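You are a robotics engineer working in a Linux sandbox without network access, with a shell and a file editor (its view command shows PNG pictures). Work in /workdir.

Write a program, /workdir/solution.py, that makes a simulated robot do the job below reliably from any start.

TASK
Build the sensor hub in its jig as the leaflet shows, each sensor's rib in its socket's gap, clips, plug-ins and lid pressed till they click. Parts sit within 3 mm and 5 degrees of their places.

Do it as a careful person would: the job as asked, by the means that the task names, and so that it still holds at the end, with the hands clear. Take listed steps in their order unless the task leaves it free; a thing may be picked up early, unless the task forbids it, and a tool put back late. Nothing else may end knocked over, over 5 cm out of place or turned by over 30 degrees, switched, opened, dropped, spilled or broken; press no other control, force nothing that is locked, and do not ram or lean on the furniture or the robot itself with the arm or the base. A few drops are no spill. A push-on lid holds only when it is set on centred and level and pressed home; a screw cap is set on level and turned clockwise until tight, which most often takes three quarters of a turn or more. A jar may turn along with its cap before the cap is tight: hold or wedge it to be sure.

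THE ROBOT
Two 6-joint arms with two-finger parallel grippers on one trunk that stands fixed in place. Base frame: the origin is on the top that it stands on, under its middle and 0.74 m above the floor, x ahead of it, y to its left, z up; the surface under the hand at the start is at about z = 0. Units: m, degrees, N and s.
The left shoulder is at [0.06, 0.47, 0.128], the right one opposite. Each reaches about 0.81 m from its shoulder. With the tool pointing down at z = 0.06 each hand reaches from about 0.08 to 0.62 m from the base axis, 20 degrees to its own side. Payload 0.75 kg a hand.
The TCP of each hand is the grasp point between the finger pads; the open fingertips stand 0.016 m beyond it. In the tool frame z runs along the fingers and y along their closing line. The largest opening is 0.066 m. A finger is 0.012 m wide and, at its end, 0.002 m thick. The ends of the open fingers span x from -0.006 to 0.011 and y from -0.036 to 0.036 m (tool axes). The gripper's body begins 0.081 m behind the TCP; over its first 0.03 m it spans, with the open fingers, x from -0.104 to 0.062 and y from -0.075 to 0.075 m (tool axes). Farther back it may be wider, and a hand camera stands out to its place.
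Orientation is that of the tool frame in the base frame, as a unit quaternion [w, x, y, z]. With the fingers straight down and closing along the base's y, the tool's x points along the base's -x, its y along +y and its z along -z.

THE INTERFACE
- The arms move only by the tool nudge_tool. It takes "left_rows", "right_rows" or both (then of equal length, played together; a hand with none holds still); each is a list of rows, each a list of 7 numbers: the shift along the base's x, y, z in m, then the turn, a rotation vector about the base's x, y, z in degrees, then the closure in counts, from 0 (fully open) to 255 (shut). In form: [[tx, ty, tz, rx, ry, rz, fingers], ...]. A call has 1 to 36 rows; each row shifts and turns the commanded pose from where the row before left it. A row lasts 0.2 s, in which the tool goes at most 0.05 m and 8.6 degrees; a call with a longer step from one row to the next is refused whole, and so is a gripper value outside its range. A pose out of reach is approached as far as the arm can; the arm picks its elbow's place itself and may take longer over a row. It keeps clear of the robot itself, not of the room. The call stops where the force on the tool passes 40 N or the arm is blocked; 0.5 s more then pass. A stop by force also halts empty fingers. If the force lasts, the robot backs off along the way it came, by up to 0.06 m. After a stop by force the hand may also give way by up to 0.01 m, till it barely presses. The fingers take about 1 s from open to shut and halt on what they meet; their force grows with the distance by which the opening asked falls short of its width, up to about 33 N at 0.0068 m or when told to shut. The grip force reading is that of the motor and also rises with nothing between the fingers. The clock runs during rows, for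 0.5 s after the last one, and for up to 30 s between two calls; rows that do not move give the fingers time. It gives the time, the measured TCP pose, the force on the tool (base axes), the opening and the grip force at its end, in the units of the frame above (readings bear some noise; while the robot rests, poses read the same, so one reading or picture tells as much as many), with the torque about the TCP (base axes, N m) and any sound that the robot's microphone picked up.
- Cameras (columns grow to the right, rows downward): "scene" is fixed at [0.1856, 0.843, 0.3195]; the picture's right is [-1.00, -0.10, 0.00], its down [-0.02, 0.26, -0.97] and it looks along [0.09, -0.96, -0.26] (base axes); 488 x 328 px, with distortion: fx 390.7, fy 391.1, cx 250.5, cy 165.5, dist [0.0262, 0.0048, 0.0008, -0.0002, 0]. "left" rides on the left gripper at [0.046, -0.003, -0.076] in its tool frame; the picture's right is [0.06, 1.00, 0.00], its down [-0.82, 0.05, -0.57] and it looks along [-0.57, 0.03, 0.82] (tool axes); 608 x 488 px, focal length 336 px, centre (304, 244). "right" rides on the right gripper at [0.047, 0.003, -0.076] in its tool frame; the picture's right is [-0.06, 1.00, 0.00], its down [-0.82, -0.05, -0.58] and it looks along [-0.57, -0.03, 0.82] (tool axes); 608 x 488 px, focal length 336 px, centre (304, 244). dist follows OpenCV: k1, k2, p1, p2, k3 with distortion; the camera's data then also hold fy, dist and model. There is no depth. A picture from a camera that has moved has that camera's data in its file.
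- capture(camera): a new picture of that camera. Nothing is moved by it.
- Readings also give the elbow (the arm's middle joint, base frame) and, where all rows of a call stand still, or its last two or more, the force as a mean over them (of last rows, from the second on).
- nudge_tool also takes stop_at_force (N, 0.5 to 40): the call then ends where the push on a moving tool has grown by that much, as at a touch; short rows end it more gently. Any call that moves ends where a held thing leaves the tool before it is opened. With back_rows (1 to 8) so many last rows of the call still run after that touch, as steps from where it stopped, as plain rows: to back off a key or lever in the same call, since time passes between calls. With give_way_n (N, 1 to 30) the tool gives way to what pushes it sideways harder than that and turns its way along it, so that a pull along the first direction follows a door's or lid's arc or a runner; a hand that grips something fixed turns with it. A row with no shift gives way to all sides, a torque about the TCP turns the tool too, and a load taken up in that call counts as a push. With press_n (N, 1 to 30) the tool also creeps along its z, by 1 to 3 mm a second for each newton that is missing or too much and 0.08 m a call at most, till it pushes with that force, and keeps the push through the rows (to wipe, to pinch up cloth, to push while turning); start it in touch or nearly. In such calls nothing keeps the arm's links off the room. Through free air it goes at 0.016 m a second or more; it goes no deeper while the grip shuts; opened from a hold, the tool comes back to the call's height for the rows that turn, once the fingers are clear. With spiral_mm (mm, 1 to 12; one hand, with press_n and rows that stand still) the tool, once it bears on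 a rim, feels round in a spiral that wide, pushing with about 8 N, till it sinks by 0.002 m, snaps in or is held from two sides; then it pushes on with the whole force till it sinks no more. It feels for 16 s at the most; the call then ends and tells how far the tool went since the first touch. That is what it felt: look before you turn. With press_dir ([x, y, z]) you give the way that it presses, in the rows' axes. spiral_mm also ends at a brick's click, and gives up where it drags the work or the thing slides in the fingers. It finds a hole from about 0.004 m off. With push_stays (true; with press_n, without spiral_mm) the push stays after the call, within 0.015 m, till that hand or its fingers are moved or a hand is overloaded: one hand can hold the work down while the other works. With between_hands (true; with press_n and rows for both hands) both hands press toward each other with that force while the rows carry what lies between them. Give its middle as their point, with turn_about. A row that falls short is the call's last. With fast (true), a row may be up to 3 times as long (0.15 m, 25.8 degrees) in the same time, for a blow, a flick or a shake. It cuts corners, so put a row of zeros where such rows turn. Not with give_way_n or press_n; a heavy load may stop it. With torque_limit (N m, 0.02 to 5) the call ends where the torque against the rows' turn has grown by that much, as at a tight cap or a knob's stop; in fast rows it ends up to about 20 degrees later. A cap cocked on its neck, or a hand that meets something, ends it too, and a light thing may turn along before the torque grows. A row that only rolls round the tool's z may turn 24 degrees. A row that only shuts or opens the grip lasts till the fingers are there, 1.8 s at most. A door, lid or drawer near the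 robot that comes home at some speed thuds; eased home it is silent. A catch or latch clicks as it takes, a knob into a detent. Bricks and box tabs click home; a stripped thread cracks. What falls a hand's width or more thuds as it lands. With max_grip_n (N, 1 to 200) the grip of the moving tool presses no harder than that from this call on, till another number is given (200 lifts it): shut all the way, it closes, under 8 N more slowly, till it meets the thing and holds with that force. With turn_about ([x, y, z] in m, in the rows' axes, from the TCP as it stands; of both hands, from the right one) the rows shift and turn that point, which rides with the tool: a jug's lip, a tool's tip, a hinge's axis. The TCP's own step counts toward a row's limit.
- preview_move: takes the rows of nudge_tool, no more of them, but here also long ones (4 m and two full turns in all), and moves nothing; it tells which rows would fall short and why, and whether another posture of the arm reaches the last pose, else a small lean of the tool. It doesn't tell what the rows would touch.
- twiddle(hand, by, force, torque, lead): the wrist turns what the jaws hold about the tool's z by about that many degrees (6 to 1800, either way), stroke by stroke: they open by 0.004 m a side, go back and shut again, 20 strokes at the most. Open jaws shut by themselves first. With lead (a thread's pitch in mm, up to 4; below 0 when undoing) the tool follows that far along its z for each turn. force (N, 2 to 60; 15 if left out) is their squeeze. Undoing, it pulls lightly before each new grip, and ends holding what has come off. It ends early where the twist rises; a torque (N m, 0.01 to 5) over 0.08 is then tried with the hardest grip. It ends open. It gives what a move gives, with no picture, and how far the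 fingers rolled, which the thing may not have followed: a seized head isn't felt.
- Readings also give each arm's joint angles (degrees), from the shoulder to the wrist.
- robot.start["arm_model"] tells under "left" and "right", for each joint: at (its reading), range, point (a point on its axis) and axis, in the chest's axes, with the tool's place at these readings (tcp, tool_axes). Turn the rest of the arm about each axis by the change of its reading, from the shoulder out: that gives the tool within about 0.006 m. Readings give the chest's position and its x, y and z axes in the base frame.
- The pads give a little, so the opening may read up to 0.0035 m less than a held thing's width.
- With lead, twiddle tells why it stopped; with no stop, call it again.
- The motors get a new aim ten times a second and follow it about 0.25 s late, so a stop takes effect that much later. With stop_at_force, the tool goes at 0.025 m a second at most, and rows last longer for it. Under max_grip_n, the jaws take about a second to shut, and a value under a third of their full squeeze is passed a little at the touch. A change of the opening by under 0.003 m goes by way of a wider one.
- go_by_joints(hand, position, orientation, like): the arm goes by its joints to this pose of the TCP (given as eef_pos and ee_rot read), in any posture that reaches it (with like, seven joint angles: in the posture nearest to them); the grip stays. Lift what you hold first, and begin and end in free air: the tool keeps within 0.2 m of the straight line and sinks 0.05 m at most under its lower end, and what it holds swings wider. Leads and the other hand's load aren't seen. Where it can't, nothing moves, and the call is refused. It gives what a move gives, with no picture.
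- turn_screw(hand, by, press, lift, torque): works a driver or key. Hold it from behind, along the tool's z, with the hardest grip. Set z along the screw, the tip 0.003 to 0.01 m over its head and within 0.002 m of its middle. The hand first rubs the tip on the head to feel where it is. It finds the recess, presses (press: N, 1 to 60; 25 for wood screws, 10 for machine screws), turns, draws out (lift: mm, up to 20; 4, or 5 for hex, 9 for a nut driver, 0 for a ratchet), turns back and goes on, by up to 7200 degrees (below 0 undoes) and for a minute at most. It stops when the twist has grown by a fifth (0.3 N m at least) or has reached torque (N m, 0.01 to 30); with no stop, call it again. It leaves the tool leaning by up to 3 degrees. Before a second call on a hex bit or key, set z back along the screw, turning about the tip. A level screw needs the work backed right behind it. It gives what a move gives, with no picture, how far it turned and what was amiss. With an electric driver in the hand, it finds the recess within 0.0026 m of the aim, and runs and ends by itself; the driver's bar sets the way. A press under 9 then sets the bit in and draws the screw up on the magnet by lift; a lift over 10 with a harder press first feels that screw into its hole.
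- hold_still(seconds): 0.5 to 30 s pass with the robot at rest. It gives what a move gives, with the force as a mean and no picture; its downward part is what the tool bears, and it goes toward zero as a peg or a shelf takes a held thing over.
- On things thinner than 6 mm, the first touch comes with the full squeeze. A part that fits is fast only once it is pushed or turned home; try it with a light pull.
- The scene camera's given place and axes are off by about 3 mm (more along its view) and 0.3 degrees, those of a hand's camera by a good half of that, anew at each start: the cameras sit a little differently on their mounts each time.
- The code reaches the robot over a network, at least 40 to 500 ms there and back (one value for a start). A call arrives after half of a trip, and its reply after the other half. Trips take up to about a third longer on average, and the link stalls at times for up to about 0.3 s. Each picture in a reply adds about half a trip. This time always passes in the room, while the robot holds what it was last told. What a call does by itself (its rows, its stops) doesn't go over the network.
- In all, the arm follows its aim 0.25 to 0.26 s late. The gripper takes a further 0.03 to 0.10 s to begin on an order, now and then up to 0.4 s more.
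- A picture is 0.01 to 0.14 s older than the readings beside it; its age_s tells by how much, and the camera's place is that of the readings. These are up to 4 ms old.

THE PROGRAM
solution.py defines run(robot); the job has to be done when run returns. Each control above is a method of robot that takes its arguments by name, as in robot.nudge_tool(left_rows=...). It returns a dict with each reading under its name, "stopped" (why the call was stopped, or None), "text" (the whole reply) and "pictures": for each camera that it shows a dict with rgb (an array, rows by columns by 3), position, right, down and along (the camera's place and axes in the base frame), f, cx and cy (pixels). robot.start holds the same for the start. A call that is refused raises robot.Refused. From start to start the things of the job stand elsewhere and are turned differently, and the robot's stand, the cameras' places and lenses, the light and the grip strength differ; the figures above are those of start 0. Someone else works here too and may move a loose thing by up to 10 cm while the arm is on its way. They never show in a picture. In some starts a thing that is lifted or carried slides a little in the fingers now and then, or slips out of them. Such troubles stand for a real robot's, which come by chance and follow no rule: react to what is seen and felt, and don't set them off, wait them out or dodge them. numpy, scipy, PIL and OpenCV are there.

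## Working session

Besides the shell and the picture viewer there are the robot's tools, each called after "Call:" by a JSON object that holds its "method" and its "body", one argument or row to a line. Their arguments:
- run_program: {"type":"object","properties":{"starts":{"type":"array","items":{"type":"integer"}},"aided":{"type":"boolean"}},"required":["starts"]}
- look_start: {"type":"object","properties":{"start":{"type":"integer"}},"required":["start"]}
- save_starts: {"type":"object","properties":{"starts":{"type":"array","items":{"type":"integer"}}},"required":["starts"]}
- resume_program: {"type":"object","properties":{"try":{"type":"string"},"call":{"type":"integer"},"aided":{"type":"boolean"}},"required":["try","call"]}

Start 0 reads:
time_s: 0.0
left_eef_pos: [0.3475, 0.0574, 0.2341]
left_ee_rot: [-0.005, 0.002, 1.0, 0.007]
left_ft_force: [-1.2, 1.6, -0.6]
left_torque: [-0.06, 0.0, 0.02]
left_opening: 0.0659
left_gripper_force: 0.0
left_joint angles: [55.1, 35.4, 0.0, 36.1, 0.1, 109.6, 54.8]
left_elbow: [0.187, 0.2879, 0.338]
right_eef_pos: [0.3045, -0.1789, 0.2806]
right_ee_rot: [-0.004, -0.003, 1.0, -0.005]
right_ft_force: [-0.9, -0.3, -0.3]
right_torque: [0.0, -0.01, 0.01]
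right_opening: 0.0659
right_gripper_force: 0.0
right_joint angles: [50.0, 5.6, 0.0, 72.9, 0.0, 102.2, 49.6]
right_elbow: [0.1169, -0.4021, 0.421]
chest position: [0.0001, -0.0001, 0.128]
chest axes: [[1.0, 0.0004, 0.0], [-0.0004, 1.0, 0.0], [0.0, 0.0, 1.0]]
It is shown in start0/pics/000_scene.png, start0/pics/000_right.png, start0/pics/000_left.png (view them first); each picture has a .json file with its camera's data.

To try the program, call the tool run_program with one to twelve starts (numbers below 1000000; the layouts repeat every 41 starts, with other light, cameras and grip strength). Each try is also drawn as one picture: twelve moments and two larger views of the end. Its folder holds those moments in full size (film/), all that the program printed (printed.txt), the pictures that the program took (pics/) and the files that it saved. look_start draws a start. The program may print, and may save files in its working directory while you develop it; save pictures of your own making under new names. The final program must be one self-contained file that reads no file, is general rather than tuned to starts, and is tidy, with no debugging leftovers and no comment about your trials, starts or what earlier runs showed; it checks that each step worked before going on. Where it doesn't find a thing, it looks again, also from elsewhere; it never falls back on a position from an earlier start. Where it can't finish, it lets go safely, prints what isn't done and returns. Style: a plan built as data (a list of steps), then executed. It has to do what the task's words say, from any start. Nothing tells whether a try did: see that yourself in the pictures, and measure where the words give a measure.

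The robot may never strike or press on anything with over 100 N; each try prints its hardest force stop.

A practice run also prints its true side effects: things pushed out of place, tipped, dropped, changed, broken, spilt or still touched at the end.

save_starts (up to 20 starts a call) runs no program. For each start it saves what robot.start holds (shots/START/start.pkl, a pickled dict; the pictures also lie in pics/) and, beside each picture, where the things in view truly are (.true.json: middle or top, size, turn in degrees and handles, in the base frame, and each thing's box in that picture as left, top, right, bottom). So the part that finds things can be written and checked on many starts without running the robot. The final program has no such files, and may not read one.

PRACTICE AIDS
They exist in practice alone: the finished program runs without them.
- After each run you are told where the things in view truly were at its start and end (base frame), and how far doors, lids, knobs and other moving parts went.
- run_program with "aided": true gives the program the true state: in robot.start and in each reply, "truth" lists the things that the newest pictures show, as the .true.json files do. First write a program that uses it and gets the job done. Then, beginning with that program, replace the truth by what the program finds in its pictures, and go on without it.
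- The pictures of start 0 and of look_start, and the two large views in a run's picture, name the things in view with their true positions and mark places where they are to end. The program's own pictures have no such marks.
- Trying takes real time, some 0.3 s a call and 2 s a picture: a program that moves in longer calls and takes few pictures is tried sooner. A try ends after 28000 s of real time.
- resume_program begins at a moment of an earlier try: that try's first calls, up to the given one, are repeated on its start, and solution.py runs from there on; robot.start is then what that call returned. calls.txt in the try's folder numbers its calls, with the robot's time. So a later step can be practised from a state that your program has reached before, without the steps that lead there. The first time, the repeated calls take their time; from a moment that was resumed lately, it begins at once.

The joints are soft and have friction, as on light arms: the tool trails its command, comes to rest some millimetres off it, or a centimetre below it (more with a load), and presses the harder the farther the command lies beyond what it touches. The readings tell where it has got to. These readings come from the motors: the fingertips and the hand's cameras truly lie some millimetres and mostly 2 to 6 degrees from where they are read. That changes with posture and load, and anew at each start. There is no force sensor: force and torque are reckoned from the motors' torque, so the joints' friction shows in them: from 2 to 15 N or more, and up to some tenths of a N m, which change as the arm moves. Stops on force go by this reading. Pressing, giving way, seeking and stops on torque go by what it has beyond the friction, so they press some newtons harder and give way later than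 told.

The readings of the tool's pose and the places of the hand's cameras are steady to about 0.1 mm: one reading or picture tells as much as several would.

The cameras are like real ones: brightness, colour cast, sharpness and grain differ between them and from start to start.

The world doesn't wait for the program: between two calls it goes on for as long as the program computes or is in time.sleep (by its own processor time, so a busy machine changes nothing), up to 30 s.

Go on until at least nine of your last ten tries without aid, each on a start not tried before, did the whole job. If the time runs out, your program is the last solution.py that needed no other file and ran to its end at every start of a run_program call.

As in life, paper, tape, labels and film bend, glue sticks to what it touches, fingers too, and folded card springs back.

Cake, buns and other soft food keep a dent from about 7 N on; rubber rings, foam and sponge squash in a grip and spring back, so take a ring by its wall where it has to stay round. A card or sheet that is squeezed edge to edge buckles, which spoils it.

```bash
cd /workdir; ls -laR . | head -50; cat start0/pics/*.json; nproc; free -g; python3 -c "import cv2, scipy, numpy; print(cv2.__version__, scipy.__version__, numpy.__version__)"
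```

```text
.:
total 16
drwxr-xr-x  4 agent agent 4096 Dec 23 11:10 .
drwxr-xr-x 22 root  root  4096 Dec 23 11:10 ..
drwxr-xr-x  2 agent agent 4096 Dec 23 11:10 pics
drwxr-xr-x  3 agent agent 4096 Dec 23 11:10 start0

./pics:
total 8
drwxr-xr-x 2 agent agent 4096 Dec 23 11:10 .
drwxr-xr-x 4 agent agent 4096 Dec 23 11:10 ..

./start0:
total 12
drwxr-xr-x 3 agent agent 4096 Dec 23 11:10 .
drwxr-xr-x 4 agent agent 4096 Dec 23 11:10 ..
drwxr-xr-x 2 agent agent 4096 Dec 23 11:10 pics

./start0/pics:
total 1012
drwxr-xr-x 2 agent agent   4096 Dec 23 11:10 .
drwxr-xr-x 3 agent agent   4096 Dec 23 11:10 ..
-rw-r--r-- 1 agent agent    192 Jan  1  1970 000_left.json
-rw-r--r-- 1 agent agent 422583 Jan  1  1970 000_left.png
-rw-r--r-- 1 agent agent    201 Jan  1  1970 000_right.json
-rw-r--r-- 1 agent agent 344368 Jan  1  1970 000_right.png
-rw-r--r-- 1 agent agent    275 Jan  1  1970 000_scene.json
-rw-r--r-- 1 agent agent 241529 Jan  1  1970 000_scene.png
{"position": [0.303, 0.0536, 0.31], "right": [-0.055, 0.9983, 0.0147], "down": [0.8232, 0.037, 0.5666], "along": [0.5651, 0.0433, -0.824], "f": 336.3, "cx": 304.0, "cy": 244.0, "age_s": 0.043}{"position": [0.2594, -0.1758, 0.3573], "right": [0.0536, 0.9985, -0.0102], "down": [0.8218, -0.0383, 0.5686], "along": [0.5673, -0.0388, -0.8226], "f": 336.3, "cx": 304.0, "cy": 244.0, "age_s": 0.023}{"position": [0.1856, 0.843, 0.3195], "right": [-0.9955, -0.0952, 0.0], "down": [-0.0245, 0.2562, -0.9663], "along": [0.092, -0.9619, -0.2574], "f": 390.7, "cx": 250.5, "cy": 165.5, "fy": 391.1, "dist": [0.0262, 0.0048, 0.0008, -0.0002, 0], "model": "radial", "age_s": 0.058}2
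               total        used        free      shared  buff/cache   available
Mem:               3           0           3           0           0           3
Swap:              0           0           0
4.12.0 1.16.1 2.3.5
```

View /workdir/start0/pics/000_scene.png

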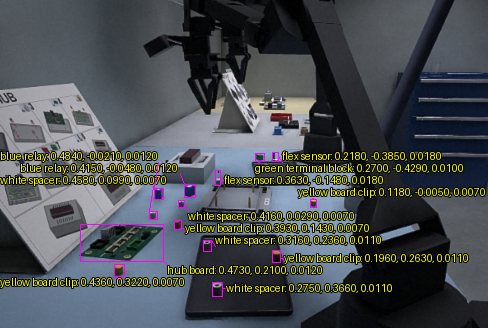

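View /workdir/start0/pics/000_right.png

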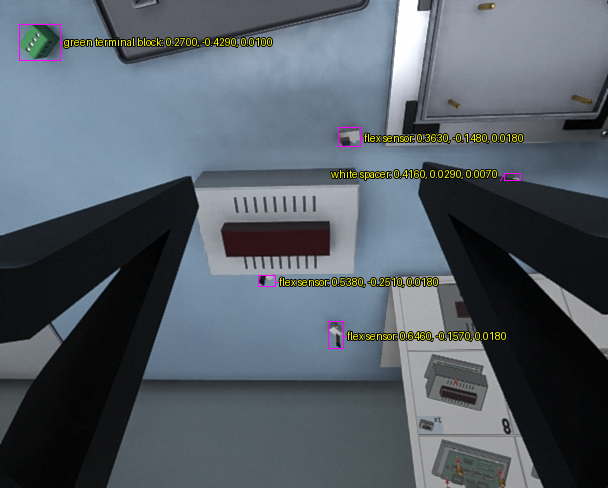

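View /workdir/start0/pics/000_left.png

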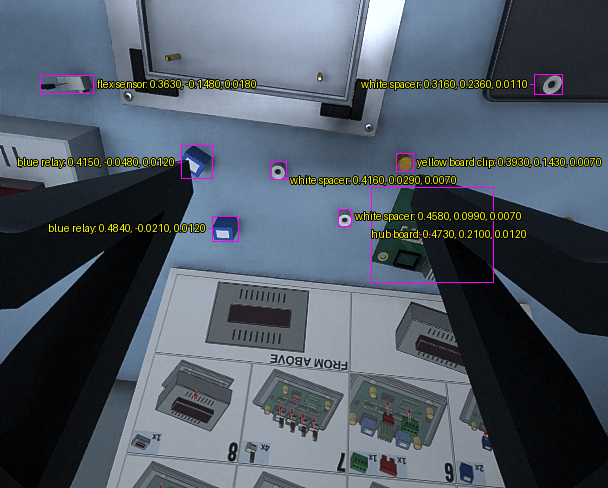

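Call:
{"method": "save_starts", "body": {
  "starts": [0,1,2,3,4,5,6,7,8,9,10,11,12,13,14,15,16,17,18,19]
}}

```text
shots/0: start.pkl, pics/000_scene.true.json, pics/000_right.true.json, pics/000_left.true.json
shots/1: start.pkl, pics/000_scene.true.json, pics/000_right.true.json, pics/000_left.true.json
shots/2: start.pkl, pics/000_scene.true.json, pics/000_right.true.json, pics/000_left.true.json
shots/3: start.pkl, pics/000_scene.true.json, pics/000_right.true.json, pics/000_left.true.json
shots/4: start.pkl, pics/000_scene.true.json, pics/000_right.true.json, pics/000_left.true.json
shots/5: start.pkl, pics/000_scene.true.json, pics/000_right.true.json, pics/000_left.true.json
shots/6: start.pkl, pics/000_scene.true.json, pics/000_right.true.json, pics/000_left.true.json
shots/7: start.pkl, pics/000_scene.true.json, pics/000_right.true.json, pics/000_left.true.json
shots/8: start.pkl, pics/000_scene.true.json, pics/000_right.true.json, pics/000_left.true.json
shots/9: start.pkl, pics/000_scene.true.json, pics/000_right.true.json, pics/000_left.true.json
shots/10: start.pkl, pics/000_scene.true.json, pics/000_right.true.json, pics/000_left.true.json
shots/11: start.pkl, pics/000_scene.true.json, pics/000_right.true.json, pics/000_left.true.json
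shots/12: start.pkl, pics/000_scene.true.json, pics/000_right.true.json, pics/000_left.true.json
shots/13: start.pkl, pics/000_scene.true.json, pics/000_right.true.json, pics/000_left.true.json
shots/14: start.pkl, pics/000_scene.true.json, pics/000_right.true.json, pics/000_left.true.json
shots/15: start.pkl, pics/000_scene.true.json, pics/000_right.true.json, pics/000_left.true.json
shots/16: start.pkl, pics/000_scene.true.json, pics/000_right.true.json, pics/000_left.true.json
shots/17: start.pkl, pics/000_scene.true.json, pics/000_right.true.json, pics/000_left.true.json
shots/18: start.pkl, pics/000_scene.true.json, pics/000_right.true.json, pics/000_left.true.json
shots/19: start.pkl, pics/000_scene.true.json, pics/000_right.true.json, pics/000_left.true.json
```

Call:
{"method": "look_start", "body": {
  "start": 0
}}

```text
time_s: 0.0
left_eef_pos: [0.3475, 0.0574, 0.2341]
left_ee_rot: [-0.005, 0.002, 1.0, 0.007]
left_ft_force: [-1.2, 1.6, -0.6]
left_torque: [-0.06, 0.0, 0.02]
left_opening: 0.0659
left_gripper_force: 0.0
left_joint angles: [55.1, 35.4, 0.0, 36.1, 0.1, 109.6, 54.8]
left_elbow: [0.187, 0.2879, 0.338]
right_eef_pos: [0.3045, -0.1789, 0.2806]
right_ee_rot: [-0.004, -0.003, 1.0, -0.005]
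right_ft_force: [-0.9, -0.3, -0.3]
right_torque: [0.0, -0.01, 0.01]
right_opening: 0.0659
right_gripper_force: 0.0
right_joint angles: [50.0, 5.6, 0.0, 72.9, 0.0, 102.2, 49.6]
right_elbow: [0.1169, -0.4021, 0.421]
chest position: [0.0001, -0.0001, 0.128]
chest axes: [[1.0, 0.0004, 0.0], [-0.0004, 1.0, 0.0], [0.0, 0.0, 1.0]]
pictures: runs/002_start0/pics/000_scene.png, runs/002_start0/pics/000_right.png, runs/002_start0/pics/000_left.png
```

```bash
cd /workdir; ls -R shots/0 runs; for f in shots/0/pics/*.true.json; do echo $f; cat $f; echo; done; python3 -c "
import pickle
d=pickle.load(open('shots/0/start.pkl','rb'))
for k,v in d.items():
    if k=='pictures':
        for c,p in v.items(): print(c,{a:(b if a!='rgb' else b.shape) for a,b in p.items()})
    else: print(k,repr(v))
"
```

```text
runs:
002_start0

runs/002_start0:
pics

runs/002_start0/pics:
000_left.json
000_left.png
000_right.json
000_right.png
000_scene.json
000_scene.png

shots/0:
pics
start.pkl

shots/0/pics:
000_left.json
000_left.png
000_left.true.json
000_right.json
000_right.png
000_right.true.json
000_scene.json
000_scene.png
000_scene.true.json
shots/0/pics/000_left.true.json
{"time_s": 0.0, "things": [{"name": "hub board", "centre": [0.473, 0.21, 0.012], "size": [0.134, 0.092, 0.024], "yaw": -97.0, "tilt": 0, "foot_top_z": [0.0, 0.024], "box": [371, 187, 493, 282]}, {"name": "white spacer", "centre": [0.316, 0.236, 0.011], "size": [0.013, 0.012, 0.013], "yaw": 159.0, "tilt": 0, "foot_top_z": [0.004, 0.017], "box": [534, 74, 562, 94]}, {"name": "white spacer", "centre": [0.275, 0.366, 0.011], "size": [0.013, 0.012, 0.013], "yaw": -108.0, "tilt": 0, "foot_top_z": [0.004, 0.017]}, {"name": "white spacer", "centre": [0.458, 0.099, 0.007], "size": [0.013, 0.012, 0.013], "yaw": 122.0, "tilt": 0, "foot_top_z":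 [0.0, 0.013], "box": [338, 209, 351, 226]}, {"name": "white spacer", "centre": [0.416, 0.029, 0.007], "size": [0.013, 0.012, 0.013], "yaw": 149.0, "tilt": 0, "foot_top_z": [0.0, 0.013], "box": [271, 161, 286, 179]}, {"name": "yellow board clip", "centre": [0.436, 0.322, 0.007], "size": [0.013, 0.013, 0.014], "yaw": 25.0, "tilt": 0, "foot_top_z": [0.0, 0.014]}, {"name": "yellow board clip", "centre": [0.196, 0.263, 0.011], "size": [0.013, 0.013, 0.014], "yaw": 38.0, "tilt": 0, "foot_top_z": [0.004, 0.018]}, {"name": "yellow board clip", "centre": [0.393, 0.143, 0.007], "size": [0.013, 0.013, 0.014], "yaw": -175.0, "tilt": 0, "foot_top_z": [0.0, 0.014], "box": [396, 153, 413, 171]}, {"name": "yellow board clip", "centre": [0.118, -0.005, 0.007], "size": [0.013, 0.013, 0.014], "yaw": -161.0, "tilt": 0, "foot_top_z": [0.0, 0.014]}, {"name": "flex sensor", "centre": [0.646, -0.157, 0.018], "size": [0.02, 0.013, 0.037], "yaw": -137.0, "tilt": 0, "foot_top_z": [0.0, 0.037]}, {"name": "flex sensor", "centre": [0.218, -0.385, 0.018], "size": [0.02, 0.013, 0.037], "yaw": 150.0, "tilt": 0, "foot_top_z": [0.0, 0.037]}, {"name": "flex sensor", "centre": [0.538, -0.251, 0.018], "size": [0.02, 0.013, 0.037], "yaw": 43.0, "tilt": 0, "foot_top_z": [0.0, 0.037]}, {"name": "flex sensor", "centre": [0.363, -0.148, 0.018], "size": [0.02, 0.013, 0.037], "yaw": 97.0, "tilt": 0, "foot_top_z": [0.0, 0.037], "box": [40, 75, 93, 93]}, {"name": "blue relay", "centre": [0.415, -0.048, 0.012], "size": [0.02, 0.015, 0.024], "yaw": -120.0, "tilt": 0, "foot_top_z": [0.0, 0.024], "box": [181, 145, 212, 178]}, {"name": "blue relay", "centre": [0.484, -0.021, 0.012], "size": [0.02, 0.015, 0.024], "yaw": 95.0, "tilt": 0, "foot_top_z": [0.0, 0.024], "box": [212, 216, 238, 241]}, {"name": "green terminal block",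 "centre": [0.27, -0.429, 0.01], "size": [0.025, 0.014, 0.019], "yaw": 126.0, "tilt": 0, "foot_top_z": [0.0, 0.019]}]}
shots/0/pics/000_right.true.json
{"time_s": 0.0, "things": [{"name": "hub board", "centre": [0.473, 0.21, 0.012], "size": [0.134, 0.092, 0.024], "yaw": -97.0, "tilt": 0, "foot_top_z": [0.0, 0.024]}, {"name": "white spacer", "centre": [0.316, 0.236, 0.011], "size": [0.013, 0.012, 0.013], "yaw": 159.0, "tilt": 0, "foot_top_z": [0.004, 0.017]}, {"name": "white spacer", "centre": [0.275, 0.366, 0.011], "size": [0.013, 0.012, 0.013], "yaw": -108.0, "tilt": 0, "foot_top_z": [0.004, 0.017]}, {"name": "white spacer", "centre": [0.458, 0.099, 0.007], "size": [0.013, 0.012, 0.013], "yaw": 122.0, "tilt": 0, "foot_top_z": [0.0, 0.013]}, {"name": "white spacer", "centre": [0.416, 0.029, 0.007], "size": [0.013, 0.012, 0.013], "yaw": 149.0, "tilt": 0, "foot_top_z": [0.0, 0.013], "box": [504, 173, 520, 180]}, {"name": "yellow board clip", "centre": [0.436, 0.322, 0.007], "size": [0.013, 0.013, 0.014], "yaw": 25.0, "tilt": 0, "foot_top_z": [0.0, 0.014]}, {"name": "yellow board clip", "centre": [0.196, 0.263, 0.011], "size": [0.013, 0.013, 0.014], "yaw": 38.0, "tilt": 0, "foot_top_z": [0.004, 0.018]}, {"name": "yellow board clip", "centre": [0.393, 0.143, 0.007], "size": [0.013, 0.013, 0.014], "yaw": -175.0, "tilt": 0, "foot_top_z": [0.0, 0.014]}, {"name": "yellow board clip", "centre": [0.118, -0.005, 0.007], "size": [0.013, 0.013, 0.014], "yaw": -161.0, "tilt": 0, "foot_top_z": [0.0, 0.014]}, {"name": "flex sensor", "centre": [0.646, -0.157, 0.018], "size": [0.02, 0.013, 0.037], "yaw": -137.0, "tilt": 0, "foot_top_z": [0.0, 0.037], "box": [328, 321, 343, 348]}, {"name": "flex sensor", "centre": [0.218, -0.385, 0.018], "size": [0.02, 0.013, 0.037], "yaw": 150.0, "tilt":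 0, "foot_top_z": [0.0, 0.037]}, {"name": "flex sensor", "centre": [0.538, -0.251, 0.018], "size": [0.02, 0.013, 0.037], "yaw": 43.0, "tilt": 0, "foot_top_z": [0.0, 0.037], "box": [258, 275, 275, 286]}, {"name": "flex sensor", "centre": [0.363, -0.148, 0.018], "size": [0.02, 0.013, 0.037], "yaw": 97.0, "tilt": 0, "foot_top_z": [0.0, 0.037], "box": [338, 127, 360, 146]}, {"name": "blue relay", "centre": [0.415, -0.048, 0.012], "size": [0.02, 0.015, 0.024], "yaw": -120.0, "tilt": 0, "foot_top_z": [0.0, 0.024]}, {"name": "blue relay", "centre": [0.484, -0.021, 0.012], "size": [0.02, 0.015, 0.024], "yaw": 95.0, "tilt": 0, "foot_top_z": [0.0, 0.024]}, {"name": "green terminal block", "centre": [0.27, -0.429, 0.01], "size": [0.025, 0.014, 0.019], "yaw": 126.0, "tilt": 0, "foot_top_z": [0.0, 0.019], "box": [19, 24, 60, 60]}]}
shots/0/pics/000_scene.true.json
{"time_s": 0.0, "things": [{"name": "hub board", "centre": [0.473, 0.21, 0.012], "size": [0.134, 0.092, 0.024], "yaw": -97.0, "tilt": 0, "foot_top_z": [0.0, 0.024], "box": [80, 224, 163, 261]}, {"name": "white spacer", "centre": [0.316, 0.236, 0.011], "size": [0.013, 0.012, 0.013], "yaw": 159.0, "tilt": 0, "foot_top_z": [0.004, 0.017], "box": [203, 240, 211, 251]}, {"name": "white spacer", "centre": [0.275, 0.366, 0.011], "size": [0.013, 0.012, 0.013], "yaw": -108.0, "tilt": 0, "foot_top_z": [0.004, 0.017], "box": [212, 282, 222, 296]}, {"name": "white spacer", "centre": [0.458, 0.099, 0.007], "size": [0.013, 0.012, 0.013], "yaw": 122.0, "tilt": 0, "foot_top_z": [0.0, 0.013], "box": [149, 211, 157, 219]}, {"name": "white spacer", "centre": [0.416, 0.029, 0.007], "size": [0.013, 0.012, 0.013], "yaw": 149.0, "tilt": 0, "foot_top_z": [0.0, 0.013], "box": [178, 200, 184, 207]}, {"name": "yellow board clip", "centre": [0.436, 0.322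, 0.007], "size": [0.013, 0.013, 0.014], "yaw": 25.0, "tilt": 0, "foot_top_z": [0.0, 0.014], "box": [114, 264, 124, 276]}, {"name": "yellow board clip", "centre": [0.196, 0.263, 0.011], "size": [0.013, 0.013, 0.014], "yaw": 38.0, "tilt": 0, "foot_top_z": [0.004, 0.018], "box": [272, 250, 280, 262]}, {"name": "yellow board clip", "centre": [0.393, 0.143, 0.007], "size": [0.013, 0.013, 0.014], "yaw": -175.0, "tilt": 0, "foot_top_z": [0.0, 0.014], "box": [174, 220, 181, 229]}, {"name": "yellow board clip", "centre": [0.118, -0.005, 0.007], "size": [0.013, 0.013, 0.014], "yaw": -161.0, "tilt": 0, "foot_top_z": [0.0, 0.014], "box": [310, 199, 316, 207]}, {"name": "flex sensor", "centre": [0.646, -0.157, 0.018], "size": [0.02, 0.013, 0.037], "yaw": -137.0, "tilt": 0, "foot_top_z": [0.0, 0.037]}, {"name": "flex sensor", "centre": [0.218, -0.385, 0.018], "size": [0.02, 0.013, 0.037], "yaw": 150.0, "tilt": 0, "foot_top_z": [0.0, 0.037], "box": [272, 152, 278, 161]}, {"name": "flex sensor", "centre": [0.538, -0.251, 0.018], "size": [0.02, 0.013, 0.037], "yaw": 43.0, "tilt": 0, "foot_top_z": [0.0, 0.037]}, {"name": "flex sensor", "centre": [0.363, -0.148, 0.018], "size": [0.02, 0.013, 0.037], "yaw": 97.0, "tilt": 0, "foot_top_z": [0.0, 0.037], "box": [215, 170, 220, 185]}, {"name": "blue relay", "centre": [0.415, -0.048, 0.012], "size": [0.02, 0.015, 0.024], "yaw": -120.0, "tilt": 0, "foot_top_z": [0.0, 0.024], "box": [184, 184, 195, 197]}, {"name": "blue relay", "centre": [0.484, -0.021, 0.012], "size": [0.02, 0.015, 0.024], "yaw": 95.0, "tilt": 0, "foot_top_z": [0.0, 0.024], "box": [154, 188, 163, 199]}, {"name": "green terminal block", "centre": [0.27, -0.429, 0.01], "size": [0.025, 0.014, 0.019], "yaw": 126.0, "tilt": 0, "foot_top_z": [0.0, 0.019], "box": [255, 153, 264, 161]}]}
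stopped None
text 'time_s: 0.0\nleft_eef_pos: [0.3475, 0.0574, 0.2341]\nleft_ee_rot: [-0.005, 0.002, 1.0, 0.007]\nleft_ft_force: [-1.2, 1.6, -0.6]\nleft_torque: [-0.06, 0.0, 0.02]\nleft_opening: 0.0659\nleft_gripper_force: 0.0\nleft_joint angles: [55.1, 35.4, 0.0, 36.1, 0.1, 109.6, 54.8]\nleft_elbow: [0.187, 0.2879, 0.338]\nright_eef_pos: [0.3045, -0.1789, 0.2806]\nright_ee_rot: [-0.004, -0.003, 1.0, -0.005]\nright_ft_force: [-0.9, -0.3, -0.3]\nright_torque: [0.0, -0.01, 0.01]\nright_opening: 0.0659\nright_gripper_force: 0.0\nright_joint angles: [50.0, 5.6, 0.0, 72.9, 0.0, 102.2, 49.6]\nright_elbow: [0.1169, -0.4021, 0.421]\nchest position: [0.0001, -0.0001, 0.128]\nchest axes: [[1.0, 0.0004, 0.0], [-0.0004, 1.0, 0.0], [0.0, 0.0, 1.0]]'
time_s 0.0
left_eef_pos [0.3475, 0.0574, 0.2341]
left_ee_rot [-0.005, 0.002, 1.0, 0.007]
left_ft_force [-1.2, 1.6, -0.6]
left_torque [-0.06, 0.0, 0.02]
left_opening 0.0659
left_gripper_force 0.0
left_joint angles [55.1, 35.4, 0.0, 36.1, 0.1, 109.6, 54.8]
left_elbow [0.187, 0.2879, 0.338]
right_eef_pos [0.3045, -0.1789, 0.2806]
right_ee_rot [-0.004, -0.003, 1.0, -0.005]
right_ft_force [-0.9, -0.3, -0.3]
right_torque [0.0, -0.01, 0.01]
right_opening 0.0659
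right_gripper_force 0.0
right_joint angles [50.0, 5.6, 0.0, 72.9, 0.0, 102.2, 49.6]
right_elbow [0.1169, -0.4021, 0.421]
chest position [0.0001, -0.0001, 0.128]
chest axes [[1.0, 0.0004, 0.0], [-0.0004, 1.0, 0.0], [0.0, 0.0, 1.0]]
scene {'position': array([0.1856, 0.843 , 0.3195]), 'right': array([-0.9955, -0.0952,  0.    ]), 'down': array([-0.0245,  0.2562, -0.9663]), 'along': array([ 0.092 , -0.9619, -0.2574]), 'f': 390.7, 'cx': 250.5, 'cy': 165.5, 'fy': 391.1, 'dist': array([ 0.0262,  0.0048,  0.0008, -0.0002,  0.    ]), 'model': 'radial', 'age_s': 0.058, 'rgb': (328, 488, 3)}
right {'position': array([ 0.2594, -0.1758,  0.3573]), 'right': array([ 0.0536,  0.9985, -0.0102]), 'down': array([ 0.8218, -0.0383,  0.5686]), 'along': array([ 0.5673, -0.0388, -0.8226]), 'f': 336.3, 'cx': 304.0, 'cy': 244.0, 'age_s': 0.023, 'rgb': (488, 608, 3)}
left {'position': array([0.303 , 0.0536, 0.31  ]), 'right': array([-0.055 ,  0.9983,  0.0147]), 'down': array([0.8232, 0.037 , 0.5666]), 'along': array([ 0.5651,  0.0433, -0.824 ]), 'f': 336.3, 'cx': 304.0, 'cy': 244.0, 'age_s': 0.043, 'rgb': (488, 608, 3)}
arm_model {'left': {'at': [55.1, 35.36, 0.0, 36.05, 0.1, 109.6, 54.84], 'range': [[-175.0, 175.0], [-104.0, 70.0], [0.0, 0.0], [2.0, 178.0], [-175.0, 175.0], [-105.0, 126.0], [-175.0, 175.0]], 'point': [[0.06, 0.47, -0.048], [0.06, 0.47, 0.0], [0.06, 0.47, 0.0], [0.1871, 0.2878, 0.2102], [0.2956, 0.1323, 0.274], [0.3498, 0.0546, 0.3058], [0.3486, 0.056, 0.2011]], 'axis': [[0.0, 0.0, -1.0], [0.8202, 0.5721, 0.0], [0.0, 0.0, 0.0], [0.8202, 0.5721, 0.0], [-0.5423, 0.7774, -0.3187], [0.8205, 0.5717, -0.0017], [0.0115, -0.0135, 0.9998]], 'slides': [False, False, False, False, False, False, False], 'tcp': [0.3476, 0.0573, 0.1061], 'tool_axes': [[-0.9999, 0.0043, 0.0108], [0.0045, 0.9999,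 0.0135], [-0.0107, 0.0135, -0.9999]]}, 'right': {'at': [49.96, 5.63, 0.0, 72.89, 0.02, 102.24, 49.56], 'range': [[-175.0, 175.0], [-104.0, 70.0], [0.0, 0.0], [2.0, 178.0], [-175.0, 175.0], [-105.0, 126.0], [-175.0, 175.0]], 'point': [[0.06, -0.47, -0.048], [0.06, -0.47, 0.0], [0.06, -0.47, 0.0], [0.1171, -0.4021, 0.2927], [0.2431, -0.252, 0.3325], [0.3062, -0.177, 0.3524], [0.3053, -0.178, 0.2477]], 'axis': [[0.0, 0.0, 1.0], [-0.7656, 0.6433, 0.0], [0.0, 0.0, 0.0], [-0.7656, 0.6433, 0.0], [0.6304, 0.7503, 0.199], [-0.7657, 0.6432, 0.0003], [-0.0088, -0.0099, -0.9999]], 'slides': [False, False, False, False, False, False, False], 'tcp': [0.3045, -0.179, 0.1527], 'tool_axes': [[-0.9999, -0.0064, 0.0081], [-0.0065, 0.9999, -0.0099], [-0.008, -0.0099, -0.9999]]}}
```

```bash
cd /workdir; pip list 2>/dev/null; which gcc g++ cc; python3 --version; lscpu | head -30
```

```text
Python 3.13.15which: no gcc in (/usr/local/sbin:/usr/local/bin:/usr/sbin:/usr/bin:/sbin:/bin)
which: no g++ in (/usr/local/sbin:/usr/local/bin:/usr/sbin:/usr/bin:/sbin:/bin)
which: no cc in (/usr/local/sbin:/usr/local/bin:/usr/sbin:/usr/bin:/sbin:/bin)
bash: lscpu: command not found
```

View /workdir/v/a.png

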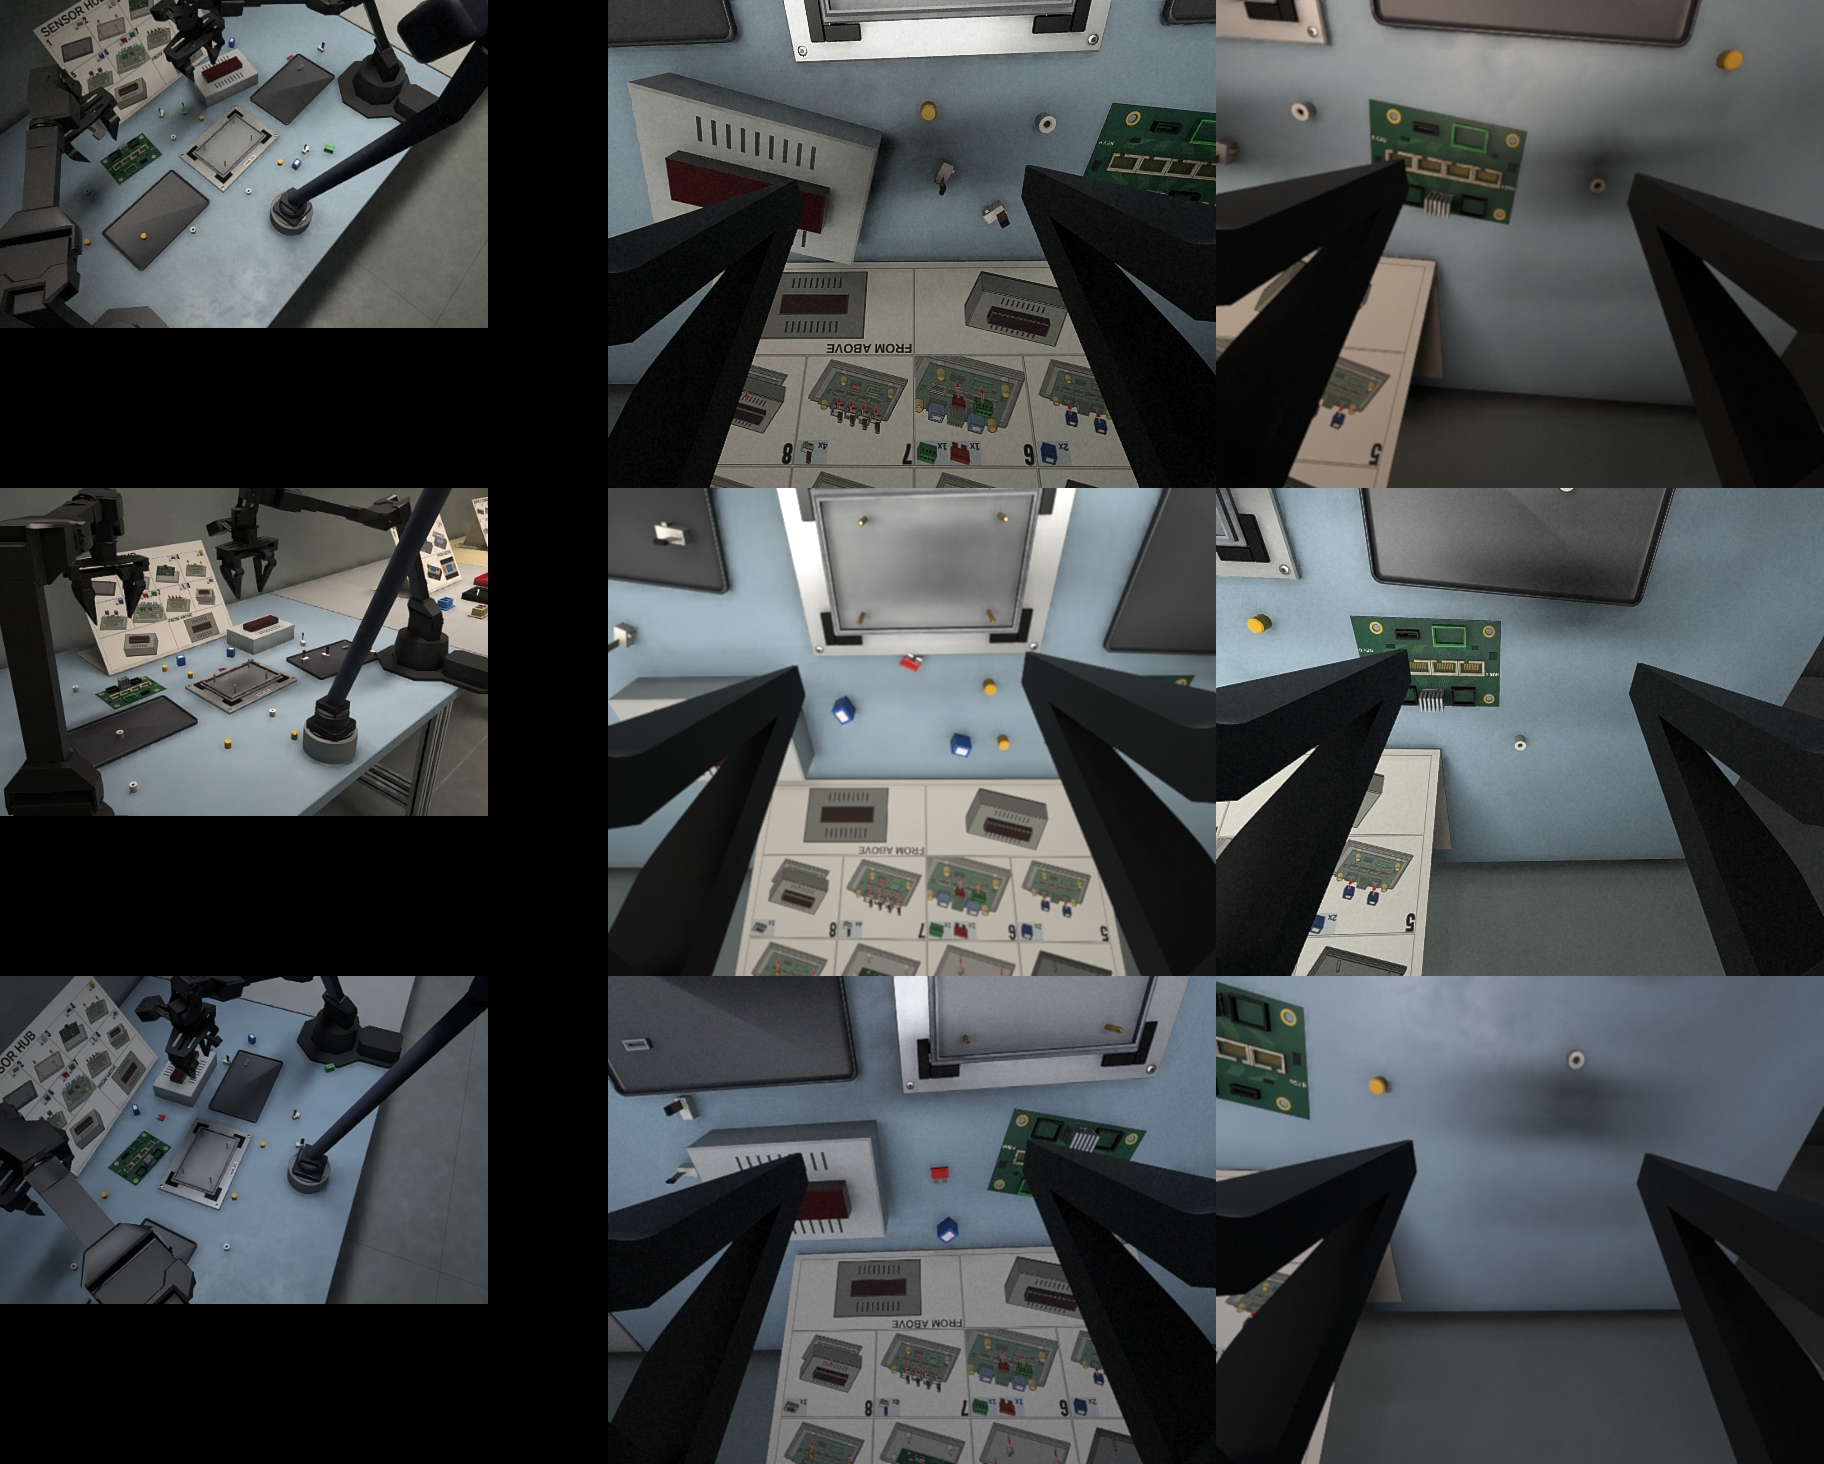

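Call:
{"method": "save_starts", "body": {
  "starts": [20,21,22,23,24,25,26,27,28,29,30,31,32,33,34,35,36,37,38,39]
}}

```text
shots/20: start.pkl, pics/000_scene.true.json, pics/000_right.true.json, pics/000_left.true.json
shots/21: start.pkl, pics/000_scene.true.json, pics/000_right.true.json, pics/000_left.true.json
shots/22: start.pkl, pics/000_scene.true.json, pics/000_right.true.json, pics/000_left.true.json
shots/23: start.pkl, pics/000_scene.true.json, pics/000_right.true.json, pics/000_left.true.json
shots/24: start.pkl, pics/000_scene.true.json, pics/000_right.true.json, pics/000_left.true.json
shots/25: start.pkl, pics/000_scene.true.json, pics/000_right.true.json, pics/000_left.true.json
shots/26: start.pkl, pics/000_scene.true.json, pics/000_right.true.json, pics/000_left.true.json
shots/27: start.pkl, pics/000_scene.true.json, pics/000_right.true.json, pics/000_left.true.json
shots/28: start.pkl, pics/000_scene.true.json, pics/000_right.true.json, pics/000_left.true.json
shots/29: start.pkl, pics/000_scene.true.json, pics/000_right.true.json, pics/000_left.true.json
shots/30: start.pkl, pics/000_scene.true.json, pics/000_right.true.json, pics/000_left.true.json
shots/31: start.pkl, pics/000_scene.true.json, pics/000_right.true.json, pics/000_left.true.json
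shots/32: start.pkl, pics/000_scene.true.json, pics/000_right.true.json, pics/000_left.true.json
shots/33: start.pkl, pics/000_scene.true.json, pics/000_right.true.json, pics/000_left.true.json
shots/34: start.pkl, pics/000_scene.true.json, pics/000_right.true.json, pics/000_left.true.json
shots/35: start.pkl, pics/000_scene.true.json, pics/000_right.true.json, pics/000_left.true.json
shots/36: start.pkl, pics/000_scene.true.json, pics/000_right.true.json, pics/000_left.true.json
shots/37: start.pkl, pics/000_scene.true.json, pics/000_right.true.json, pics/000_left.true.json
shots/38: start.pkl, pics/000_scene.true.json, pics/000_right.true.json, pics/000_left.true.json
shots/39: start.pkl, pics/000_scene.true.json, pics/000_right.true.json, pics/000_left.true.json
```

Call:
{"method": "save_starts", "body": {
  "starts": [40,41,42,43,82]
}}

```text
shots/40: start.pkl, pics/000_scene.true.json, pics/000_right.true.json, pics/000_left.true.json
shots/41: start.pkl, pics/000_scene.true.json, pics/000_right.true.json, pics/000_left.true.json
shots/42: start.pkl, pics/000_scene.true.json, pics/000_right.true.json, pics/000_left.true.json
shots/43: start.pkl, pics/000_scene.true.json, pics/000_right.true.json, pics/000_left.true.json
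shots/82: start.pkl, pics/000_scene.true.json, pics/000_right.true.json, pics/000_left.true.json
```

```bash
cd /workdir; python3 - <<'E'
import json,pickle
seen={}
for s in list(range(44))+[82]:
    al={}
    for c in ('left','right','scene'):
        t=json.load(open(f'/workdir/shots/{s}/pics/000_{c}.true.json'))['things']
        for x in t:
            al[(x['name'],tuple(x['centre']))]=x
            if x['name'] not in seen: seen[x['name']]=x
    d=pickle.load(open(f'shots/{s}/start.pkl','rb'))
    big=[x for x in al.values() if x['size'][0]>0.05]
    print(s,len(al),' '.join(f"{x['name'].split()[-1][:3]}({x['centre'][0]:.2f},{x['centre'][1]:.2f},{x['yaw']:.0f})" for x in big),'cam',d['pictures']['scene']['position'].round(2),d['pictures']['left']['rgb'].shape[:2],d['pictures']['left']['f'],d['pictures']['right']['f'],d['arm_model']['left']['point'][1],d['chest position'])
for k,v in seen.items(): print(v)
E
```

```text
0 16 boa(0.47,0.21,-97) cam [0.19 0.84 0.32] (488, 608) 336.3 336.3 [0.06, 0.47, 0.0] [0.0001, -0.0001, 0.128]
1 16 boa(0.42,0.15,-97) cam [-0.18  0.35  0.95] (488, 608) 336.3 336.3 [0.06, 0.47, 0.0] [0.0001, 0.0, 0.1279]
2 16 boa(0.45,0.16,-90) cam [-0.4   0.59  0.51] (488, 608) 336.3 336.3 [0.06, 0.47, 0.0] [0.0, -0.0001, 0.1279]
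3 16 boa(0.41,0.10,77) lid(0.41,-0.17,-90) bas(0.24,0.05,-90) cam [-0.05  0.54  0.95] (488, 608) 336.3 336.3 [0.06, 0.47, 0.0] [-0.0001, 0.0002, 0.1281]
4 16 boa(0.40,0.29,-83) cam [0.1  0.86 0.41] (488, 608) 336.3 336.3 [0.06, 0.47, 0.0] [0.0002, -0.0, 0.1279]
5 16 boa(0.05,-0.32,-108) lid(0.02,0.22,93) cam [ 0.84 -1.05  0.55] (488, 608) 336.3 336.3 [0.06, 0.47, 0.0] [0.0, -0.0, 0.128]
6 16 boa(0.42,0.34,-164) cam [-0.34 -0.65  1.19] (488, 608) 336.3 336.3 [0.06, 0.47, 0.0] [-0.0001, -0.0001, 0.1281]
7 16 boa(0.49,0.34,122) cam [0.13 0.88 0.52] (488, 608) 336.3 336.3 [0.06, 0.47, 0.0] [-0.0001, -0.0, 0.1281]
8 16 boa(0.41,0.34,-167) lid(0.41,-0.12,104) bas(0.24,0.05,-90) cam [-0.17 -0.39  0.94] (488, 608) 336.3 336.3 [0.06, 0.47, 0.0] [-0.0, 0.0002, 0.1281]
9 15 boa(0.41,0.05,-110) lid(0.40,-0.38,-90) tra(0.24,0.21,-90) bas(0.24,-0.05,-90) tra(0.24,-0.32,-90) lea(0.59,-0.08,-91) cam [ 0.03 -0.32  1.09] (488, 608) 336.3 336.3 [0.06, 0.47, 0.0] [-0.0001, -0.0002, 0.128]
10 16 boa(0.41,0.10,-78) cam [-0.31  0.58  0.66] (488, 608) 336.3 336.3 [0.06, 0.47, 0.0] [0.0001, -0.0002, 0.1281]
11 16 boa(0.45,0.12,-17) cam [-0.07  0.54  0.85] (488, 608) 336.3 336.3 [0.06, 0.47, 0.0] [0.0002, 0.0, 0.1279]
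12 16 boa(0.47,0.17,-73) cam [-0.39  0.64  0.54] (488, 608) 336.3 336.3 [0.06, 0.47, 0.0] [-0.0, 0.0001, 0.128]
13 16 boa(0.40,0.12,-97) cam [-0.32  0.48  0.71] (488, 608) 336.3 336.3 [0.06, 0.47, 0.0] [0.0001, 0.0, 0.1279]
14 16 boa(0.41,0.21,-88) lid(0.41,-0.23,-90) bas(0.24,0.00,-90) cam [-0.18 -0.49  0.92] (488, 608) 336.3 336.3 [0.06, 0.47, 0.0] [-0.0001, 0.0001, 0.1282]
15 16 boa(0.41,0.06,-62) lid(0.45,-0.39,87) tra(0.23,0.23,-90) bas(0.24,-0.05,-90) cam [0.02 0.9  0.44] (488, 608) 336.3 336.3 [0.06, 0.47, 0.0] [0.0001, 0.0, 0.128]
16 16 boa(0.49,0.18,-100) cam [-0.09 -0.66  0.83] (488, 608) 336.3 336.3 [0.06, 0.47, 0.0] [0.0, 0.0001, 0.1281]
17 16 boa(0.47,0.29,-116) lid(0.48,-0.20,-89) cam [-0.41  0.63  0.65] (488, 608) 336.3 336.3 [0.06, 0.47, 0.0] [-0.0001, 0.0, 0.1281]
18 15 boa(0.48,0.39,-48) lid(0.46,-0.13,-107) tra(0.28,0.31,-91) tra(0.29,-0.21,-90) cam [-0.22 -0.47  0.92] (488, 608) 336.3 336.3 [0.06, 0.47, 0.0] [-0.0001, 0.0002, 0.1279]
19 16 boa(0.60,0.27,162) lid(0.44,-0.28,-84) bas(0.29,0.00,-90) tra(0.29,0.25,-91) tra(0.29,-0.27,-90) lea(0.65,-0.05,-94) cam [-0.3  -0.74  1.16] (488, 608) 336.3 336.3 [0.06, 0.47, 0.0] [0.0, 0.0, 0.1282]
20 16 boa(0.37,0.13,98) lid(0.35,-0.15,-90) bas(0.20,0.05,-90) cam [-0.52  0.72  1.05] (488, 608) 336.3 336.3 [0.06, 0.47, 0.0] [-0.0, 0.0001, 0.1279]
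21 16 boa(0.47,0.32,174) cam [-0.   -0.25  1.07] (488, 608) 336.3 336.3 [0.06, 0.47, 0.0] [0.0001, 0.0, 0.1278]
22 16 boa(0.45,0.24,92) cam [-0.39  0.66  0.56] (488, 608) 336.3 336.3 [0.06, 0.47, 0.0] [-0.0, -0.0001, 0.1281]
23 16 boa(0.41,0.28,3) lid(0.46,-0.28,13) bas(0.24,0.00,-90) cam [-0.08  0.84  0.49] (488, 608) 336.3 336.3 [0.06, 0.47, 0.0] [-0.0001, -0.0, 0.128]
24 16 boa(0.45,0.30,11) lid(0.39,-0.18,-90) cam [-0.48  0.59  0.67] (488, 608) 336.3 336.3 [0.06, 0.47, 0.0] [-0.0, -0.0, 0.1282]
25 16 boa(0.46,0.29,-48) lid(0.46,-0.19,86) cam [-0.08  0.9   0.9 ] (488, 608) 336.3 336.3 [0.06, 0.47, 0.0] [-0.0001, -0.0, 0.1279]
26 16 boa(0.47,0.15,72) lid(0.48,-0.18,-80) bas(0.29,0.05,-90) tra(0.28,0.36,-91) cam [-0.07 -0.73  1.23] (488, 608) 336.3 336.3 [0.06, 0.47, 0.0] [-0.0002, -0.0, 0.128]
27 16 boa(0.46,0.06,44) cam [-0.03  0.86  0.45] (488, 608) 336.3 336.3 [0.06, 0.47, 0.0] [-0.0001, -0.0001, 0.128]
28 16 boa(0.50,0.35,47) cam [-0.26  0.6   0.75] (488, 608) 336.3 336.3 [0.06, 0.47, 0.0] [-0.0, 0.0001, 0.128]
29 16 boa(0.46,0.13,69) cam [-0.31  0.61  0.62] (488, 608) 336.3 336.3 [0.06, 0.47, 0.0] [-0.0001, 0.0, 0.1282]
30 16 boa(0.51,0.27,-167) cam [ 0.21 -0.92  0.38] (488, 608) 336.3 336.3 [0.06, 0.47, 0.0] [-0.0001, -0.0001, 0.128]
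31 16 boa(0.48,0.24,-60) cam [0.07 0.99 0.34] (488, 608) 336.3 336.3 [0.06, 0.47, 0.0] [0.0, -0.0, 0.1283]
32 16 boa(0.45,0.06,108) cam [-0.26  0.71  0.48] (488, 608) 336.3 336.3 [0.06, 0.47, 0.0] [0.0001, -0.0002, 0.1282]
33 16 boa(0.47,0.16,-109) lid(0.49,-0.24,-90) cam [-0.1   0.88  0.48] (488, 608) 336.3 336.3 [0.06, 0.47, 0.0] [0.0001, -0.0001, 0.128]
34 16 boa(0.47,0.11,103) cam [-0.05  0.83  0.4 ] (488, 608) 336.3 336.3 [0.06, 0.47, 0.0] [-0.0, -0.0001, 0.1279]
35 16 boa(0.41,0.07,90) lid(0.41,-0.28,-90) cam [-0.36  0.58  0.5 ] (488, 608) 336.3 336.3 [0.06, 0.47, 0.0] [-0.0, -0.0, 0.128]
36 16 boa(0.48,0.13,-81) cam [-0.01 -0.04  1.12] (488, 608) 336.3 336.3 [0.06, 0.47, 0.0] [-0.0002, 0.0001, 0.1281]
37 16 boa(0.39,0.26,-85) cam [-0.29  0.54  0.78] (488, 608) 336.3 336.3 [0.06, 0.47, 0.0] [-0.0001, -0.0, 0.1281]
38 16 boa(0.46,0.35,94) cam [-0.21 -0.84  1.08] (488, 608) 336.3 336.3 [0.06, 0.47, 0.0] [-0.0001, -0.0, 0.128]
39 16 boa(0.46,0.28,90) lid(0.48,-0.35,-25) cam [ 0.01 -0.06  1.14] (488, 608) 336.3 336.3 [0.06, 0.47, 0.0] [-0.0, 0.0, 0.128]
40 16 boa(0.45,0.18,-88) cam [0.09 0.93 0.46] (488, 608) 336.3 336.3 [0.06, 0.47, 0.0] [-0.0002, 0.0001, 0.1281]
41 16 boa(0.47,0.21,-97) cam [-0.07 -0.02  1.01] (488, 608) 336.3 336.3 [0.06, 0.47, 0.0] [-0.0001, -0.0, 0.1281]
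42 16 boa(0.42,0.15,-97) lid(0.41,-0.20,73) cam [-0.27 -1.03  0.9 ] (488, 608) 336.3 336.3 [0.06, 0.47, 0.0] [-0.0001, -0.0001, 0.128]
43 16 boa(0.45,0.16,-90) lid(0.46,-0.28,-90) bas(0.29,-0.05,-90) cam [-0.08 -1.02  0.98] (488, 608) 336.3 336.3 [0.06, 0.47, 0.0] [-0.0, -0.0001, 0.128]
82 16 boa(0.47,0.21,-97) cam [0.11 0.83 0.35] (488, 608) 336.3 336.3 [0.06, 0.47, 0.0] [-0.0001, -0.0001, 0.1279]
{'name': 'hub board', 'centre': [0.473, 0.21, 0.012], 'size': [0.134, 0.092, 0.024], 'yaw': -97.0, 'tilt': 0, 'foot_top_z': [0.0, 0.024], 'box': [371, 187, 493, 282]}
{'name': 'white spacer', 'centre': [0.316, 0.236, 0.011], 'size': [0.013, 0.012, 0.013], 'yaw': 159.0, 'tilt': 0, 'foot_top_z': [0.004, 0.017], 'box': [534, 74, 562, 94]}
{'name': 'yellow board clip', 'centre': [0.436, 0.322, 0.007], 'size': [0.013, 0.013, 0.014], 'yaw': 25.0, 'tilt': 0, 'foot_top_z': [0.0, 0.014]}
{'name': 'flex sensor', 'centre': [0.646, -0.157, 0.018], 'size': [0.02, 0.013, 0.037], 'yaw': -137.0, 'tilt': 0, 'foot_top_z': [0.0, 0.037]}
{'name': 'blue relay', 'centre': [0.415, -0.048, 0.012], 'size': [0.02, 0.015, 0.024], 'yaw': -120.0, 'tilt': 0, 'foot_top_z': [0.0, 0.024], 'box': [181, 145, 212, 178]}
{'name': 'green terminal block', 'centre': [0.27, -0.429, 0.01], 'size': [0.025, 0.014, 0.019], 'yaw': 126.0, 'tilt': 0, 'foot_top_z': [0.0, 0.019]}
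{'name': 'red fuse', 'centre': [0.382, -0.064, 0.007], 'size': [0.019, 0.005, 0.019], 'yaw': 63.0, 'tilt': 116, 'foot_top_z': [0.0, 0.013]}
{'name': 'hub lid', 'centre': [0.405, -0.175, 0.033], 'size': [0.17, 0.112, 0.066], 'yaw': -90.0, 'tilt': 0, 'foot_top_z': [0.0, 0.066]}
{'name': 'hub base', 'centre': [0.245, 0.05, 0.023], 'size': [0.17, 0.112, 0.03], 'yaw': -90.0, 'tilt': 0, 'foot_top_z': [0.008, 0.038]}
{'name': 'spacer tray', 'centre': [0.24, 0.215, 0.005], 'size': [0.23, 0.14, 0.01], 'yaw': -90.0, 'tilt': 0, 'foot_top_z': [0.0, 0.01], 'box': [318, 0, 608, 90]}
{'name': 'plug-in tray', 'centre': [0.24, -0.315, 0.005], 'size': [0.23, 0.14, 0.011], 'yaw': -90.0, 'tilt': 0, 'foot_top_z': [0.0, 0.011]}
{'name': 'hub leaflet', 'centre': [0.595, -0.084, 0.133], 'size': [0.42, 0.193, 0.265], 'yaw': -91.0, 'tilt': 0, 'foot_top_z': [0.0, 0.265], 'box': [0, 263, 331, 488]}
```

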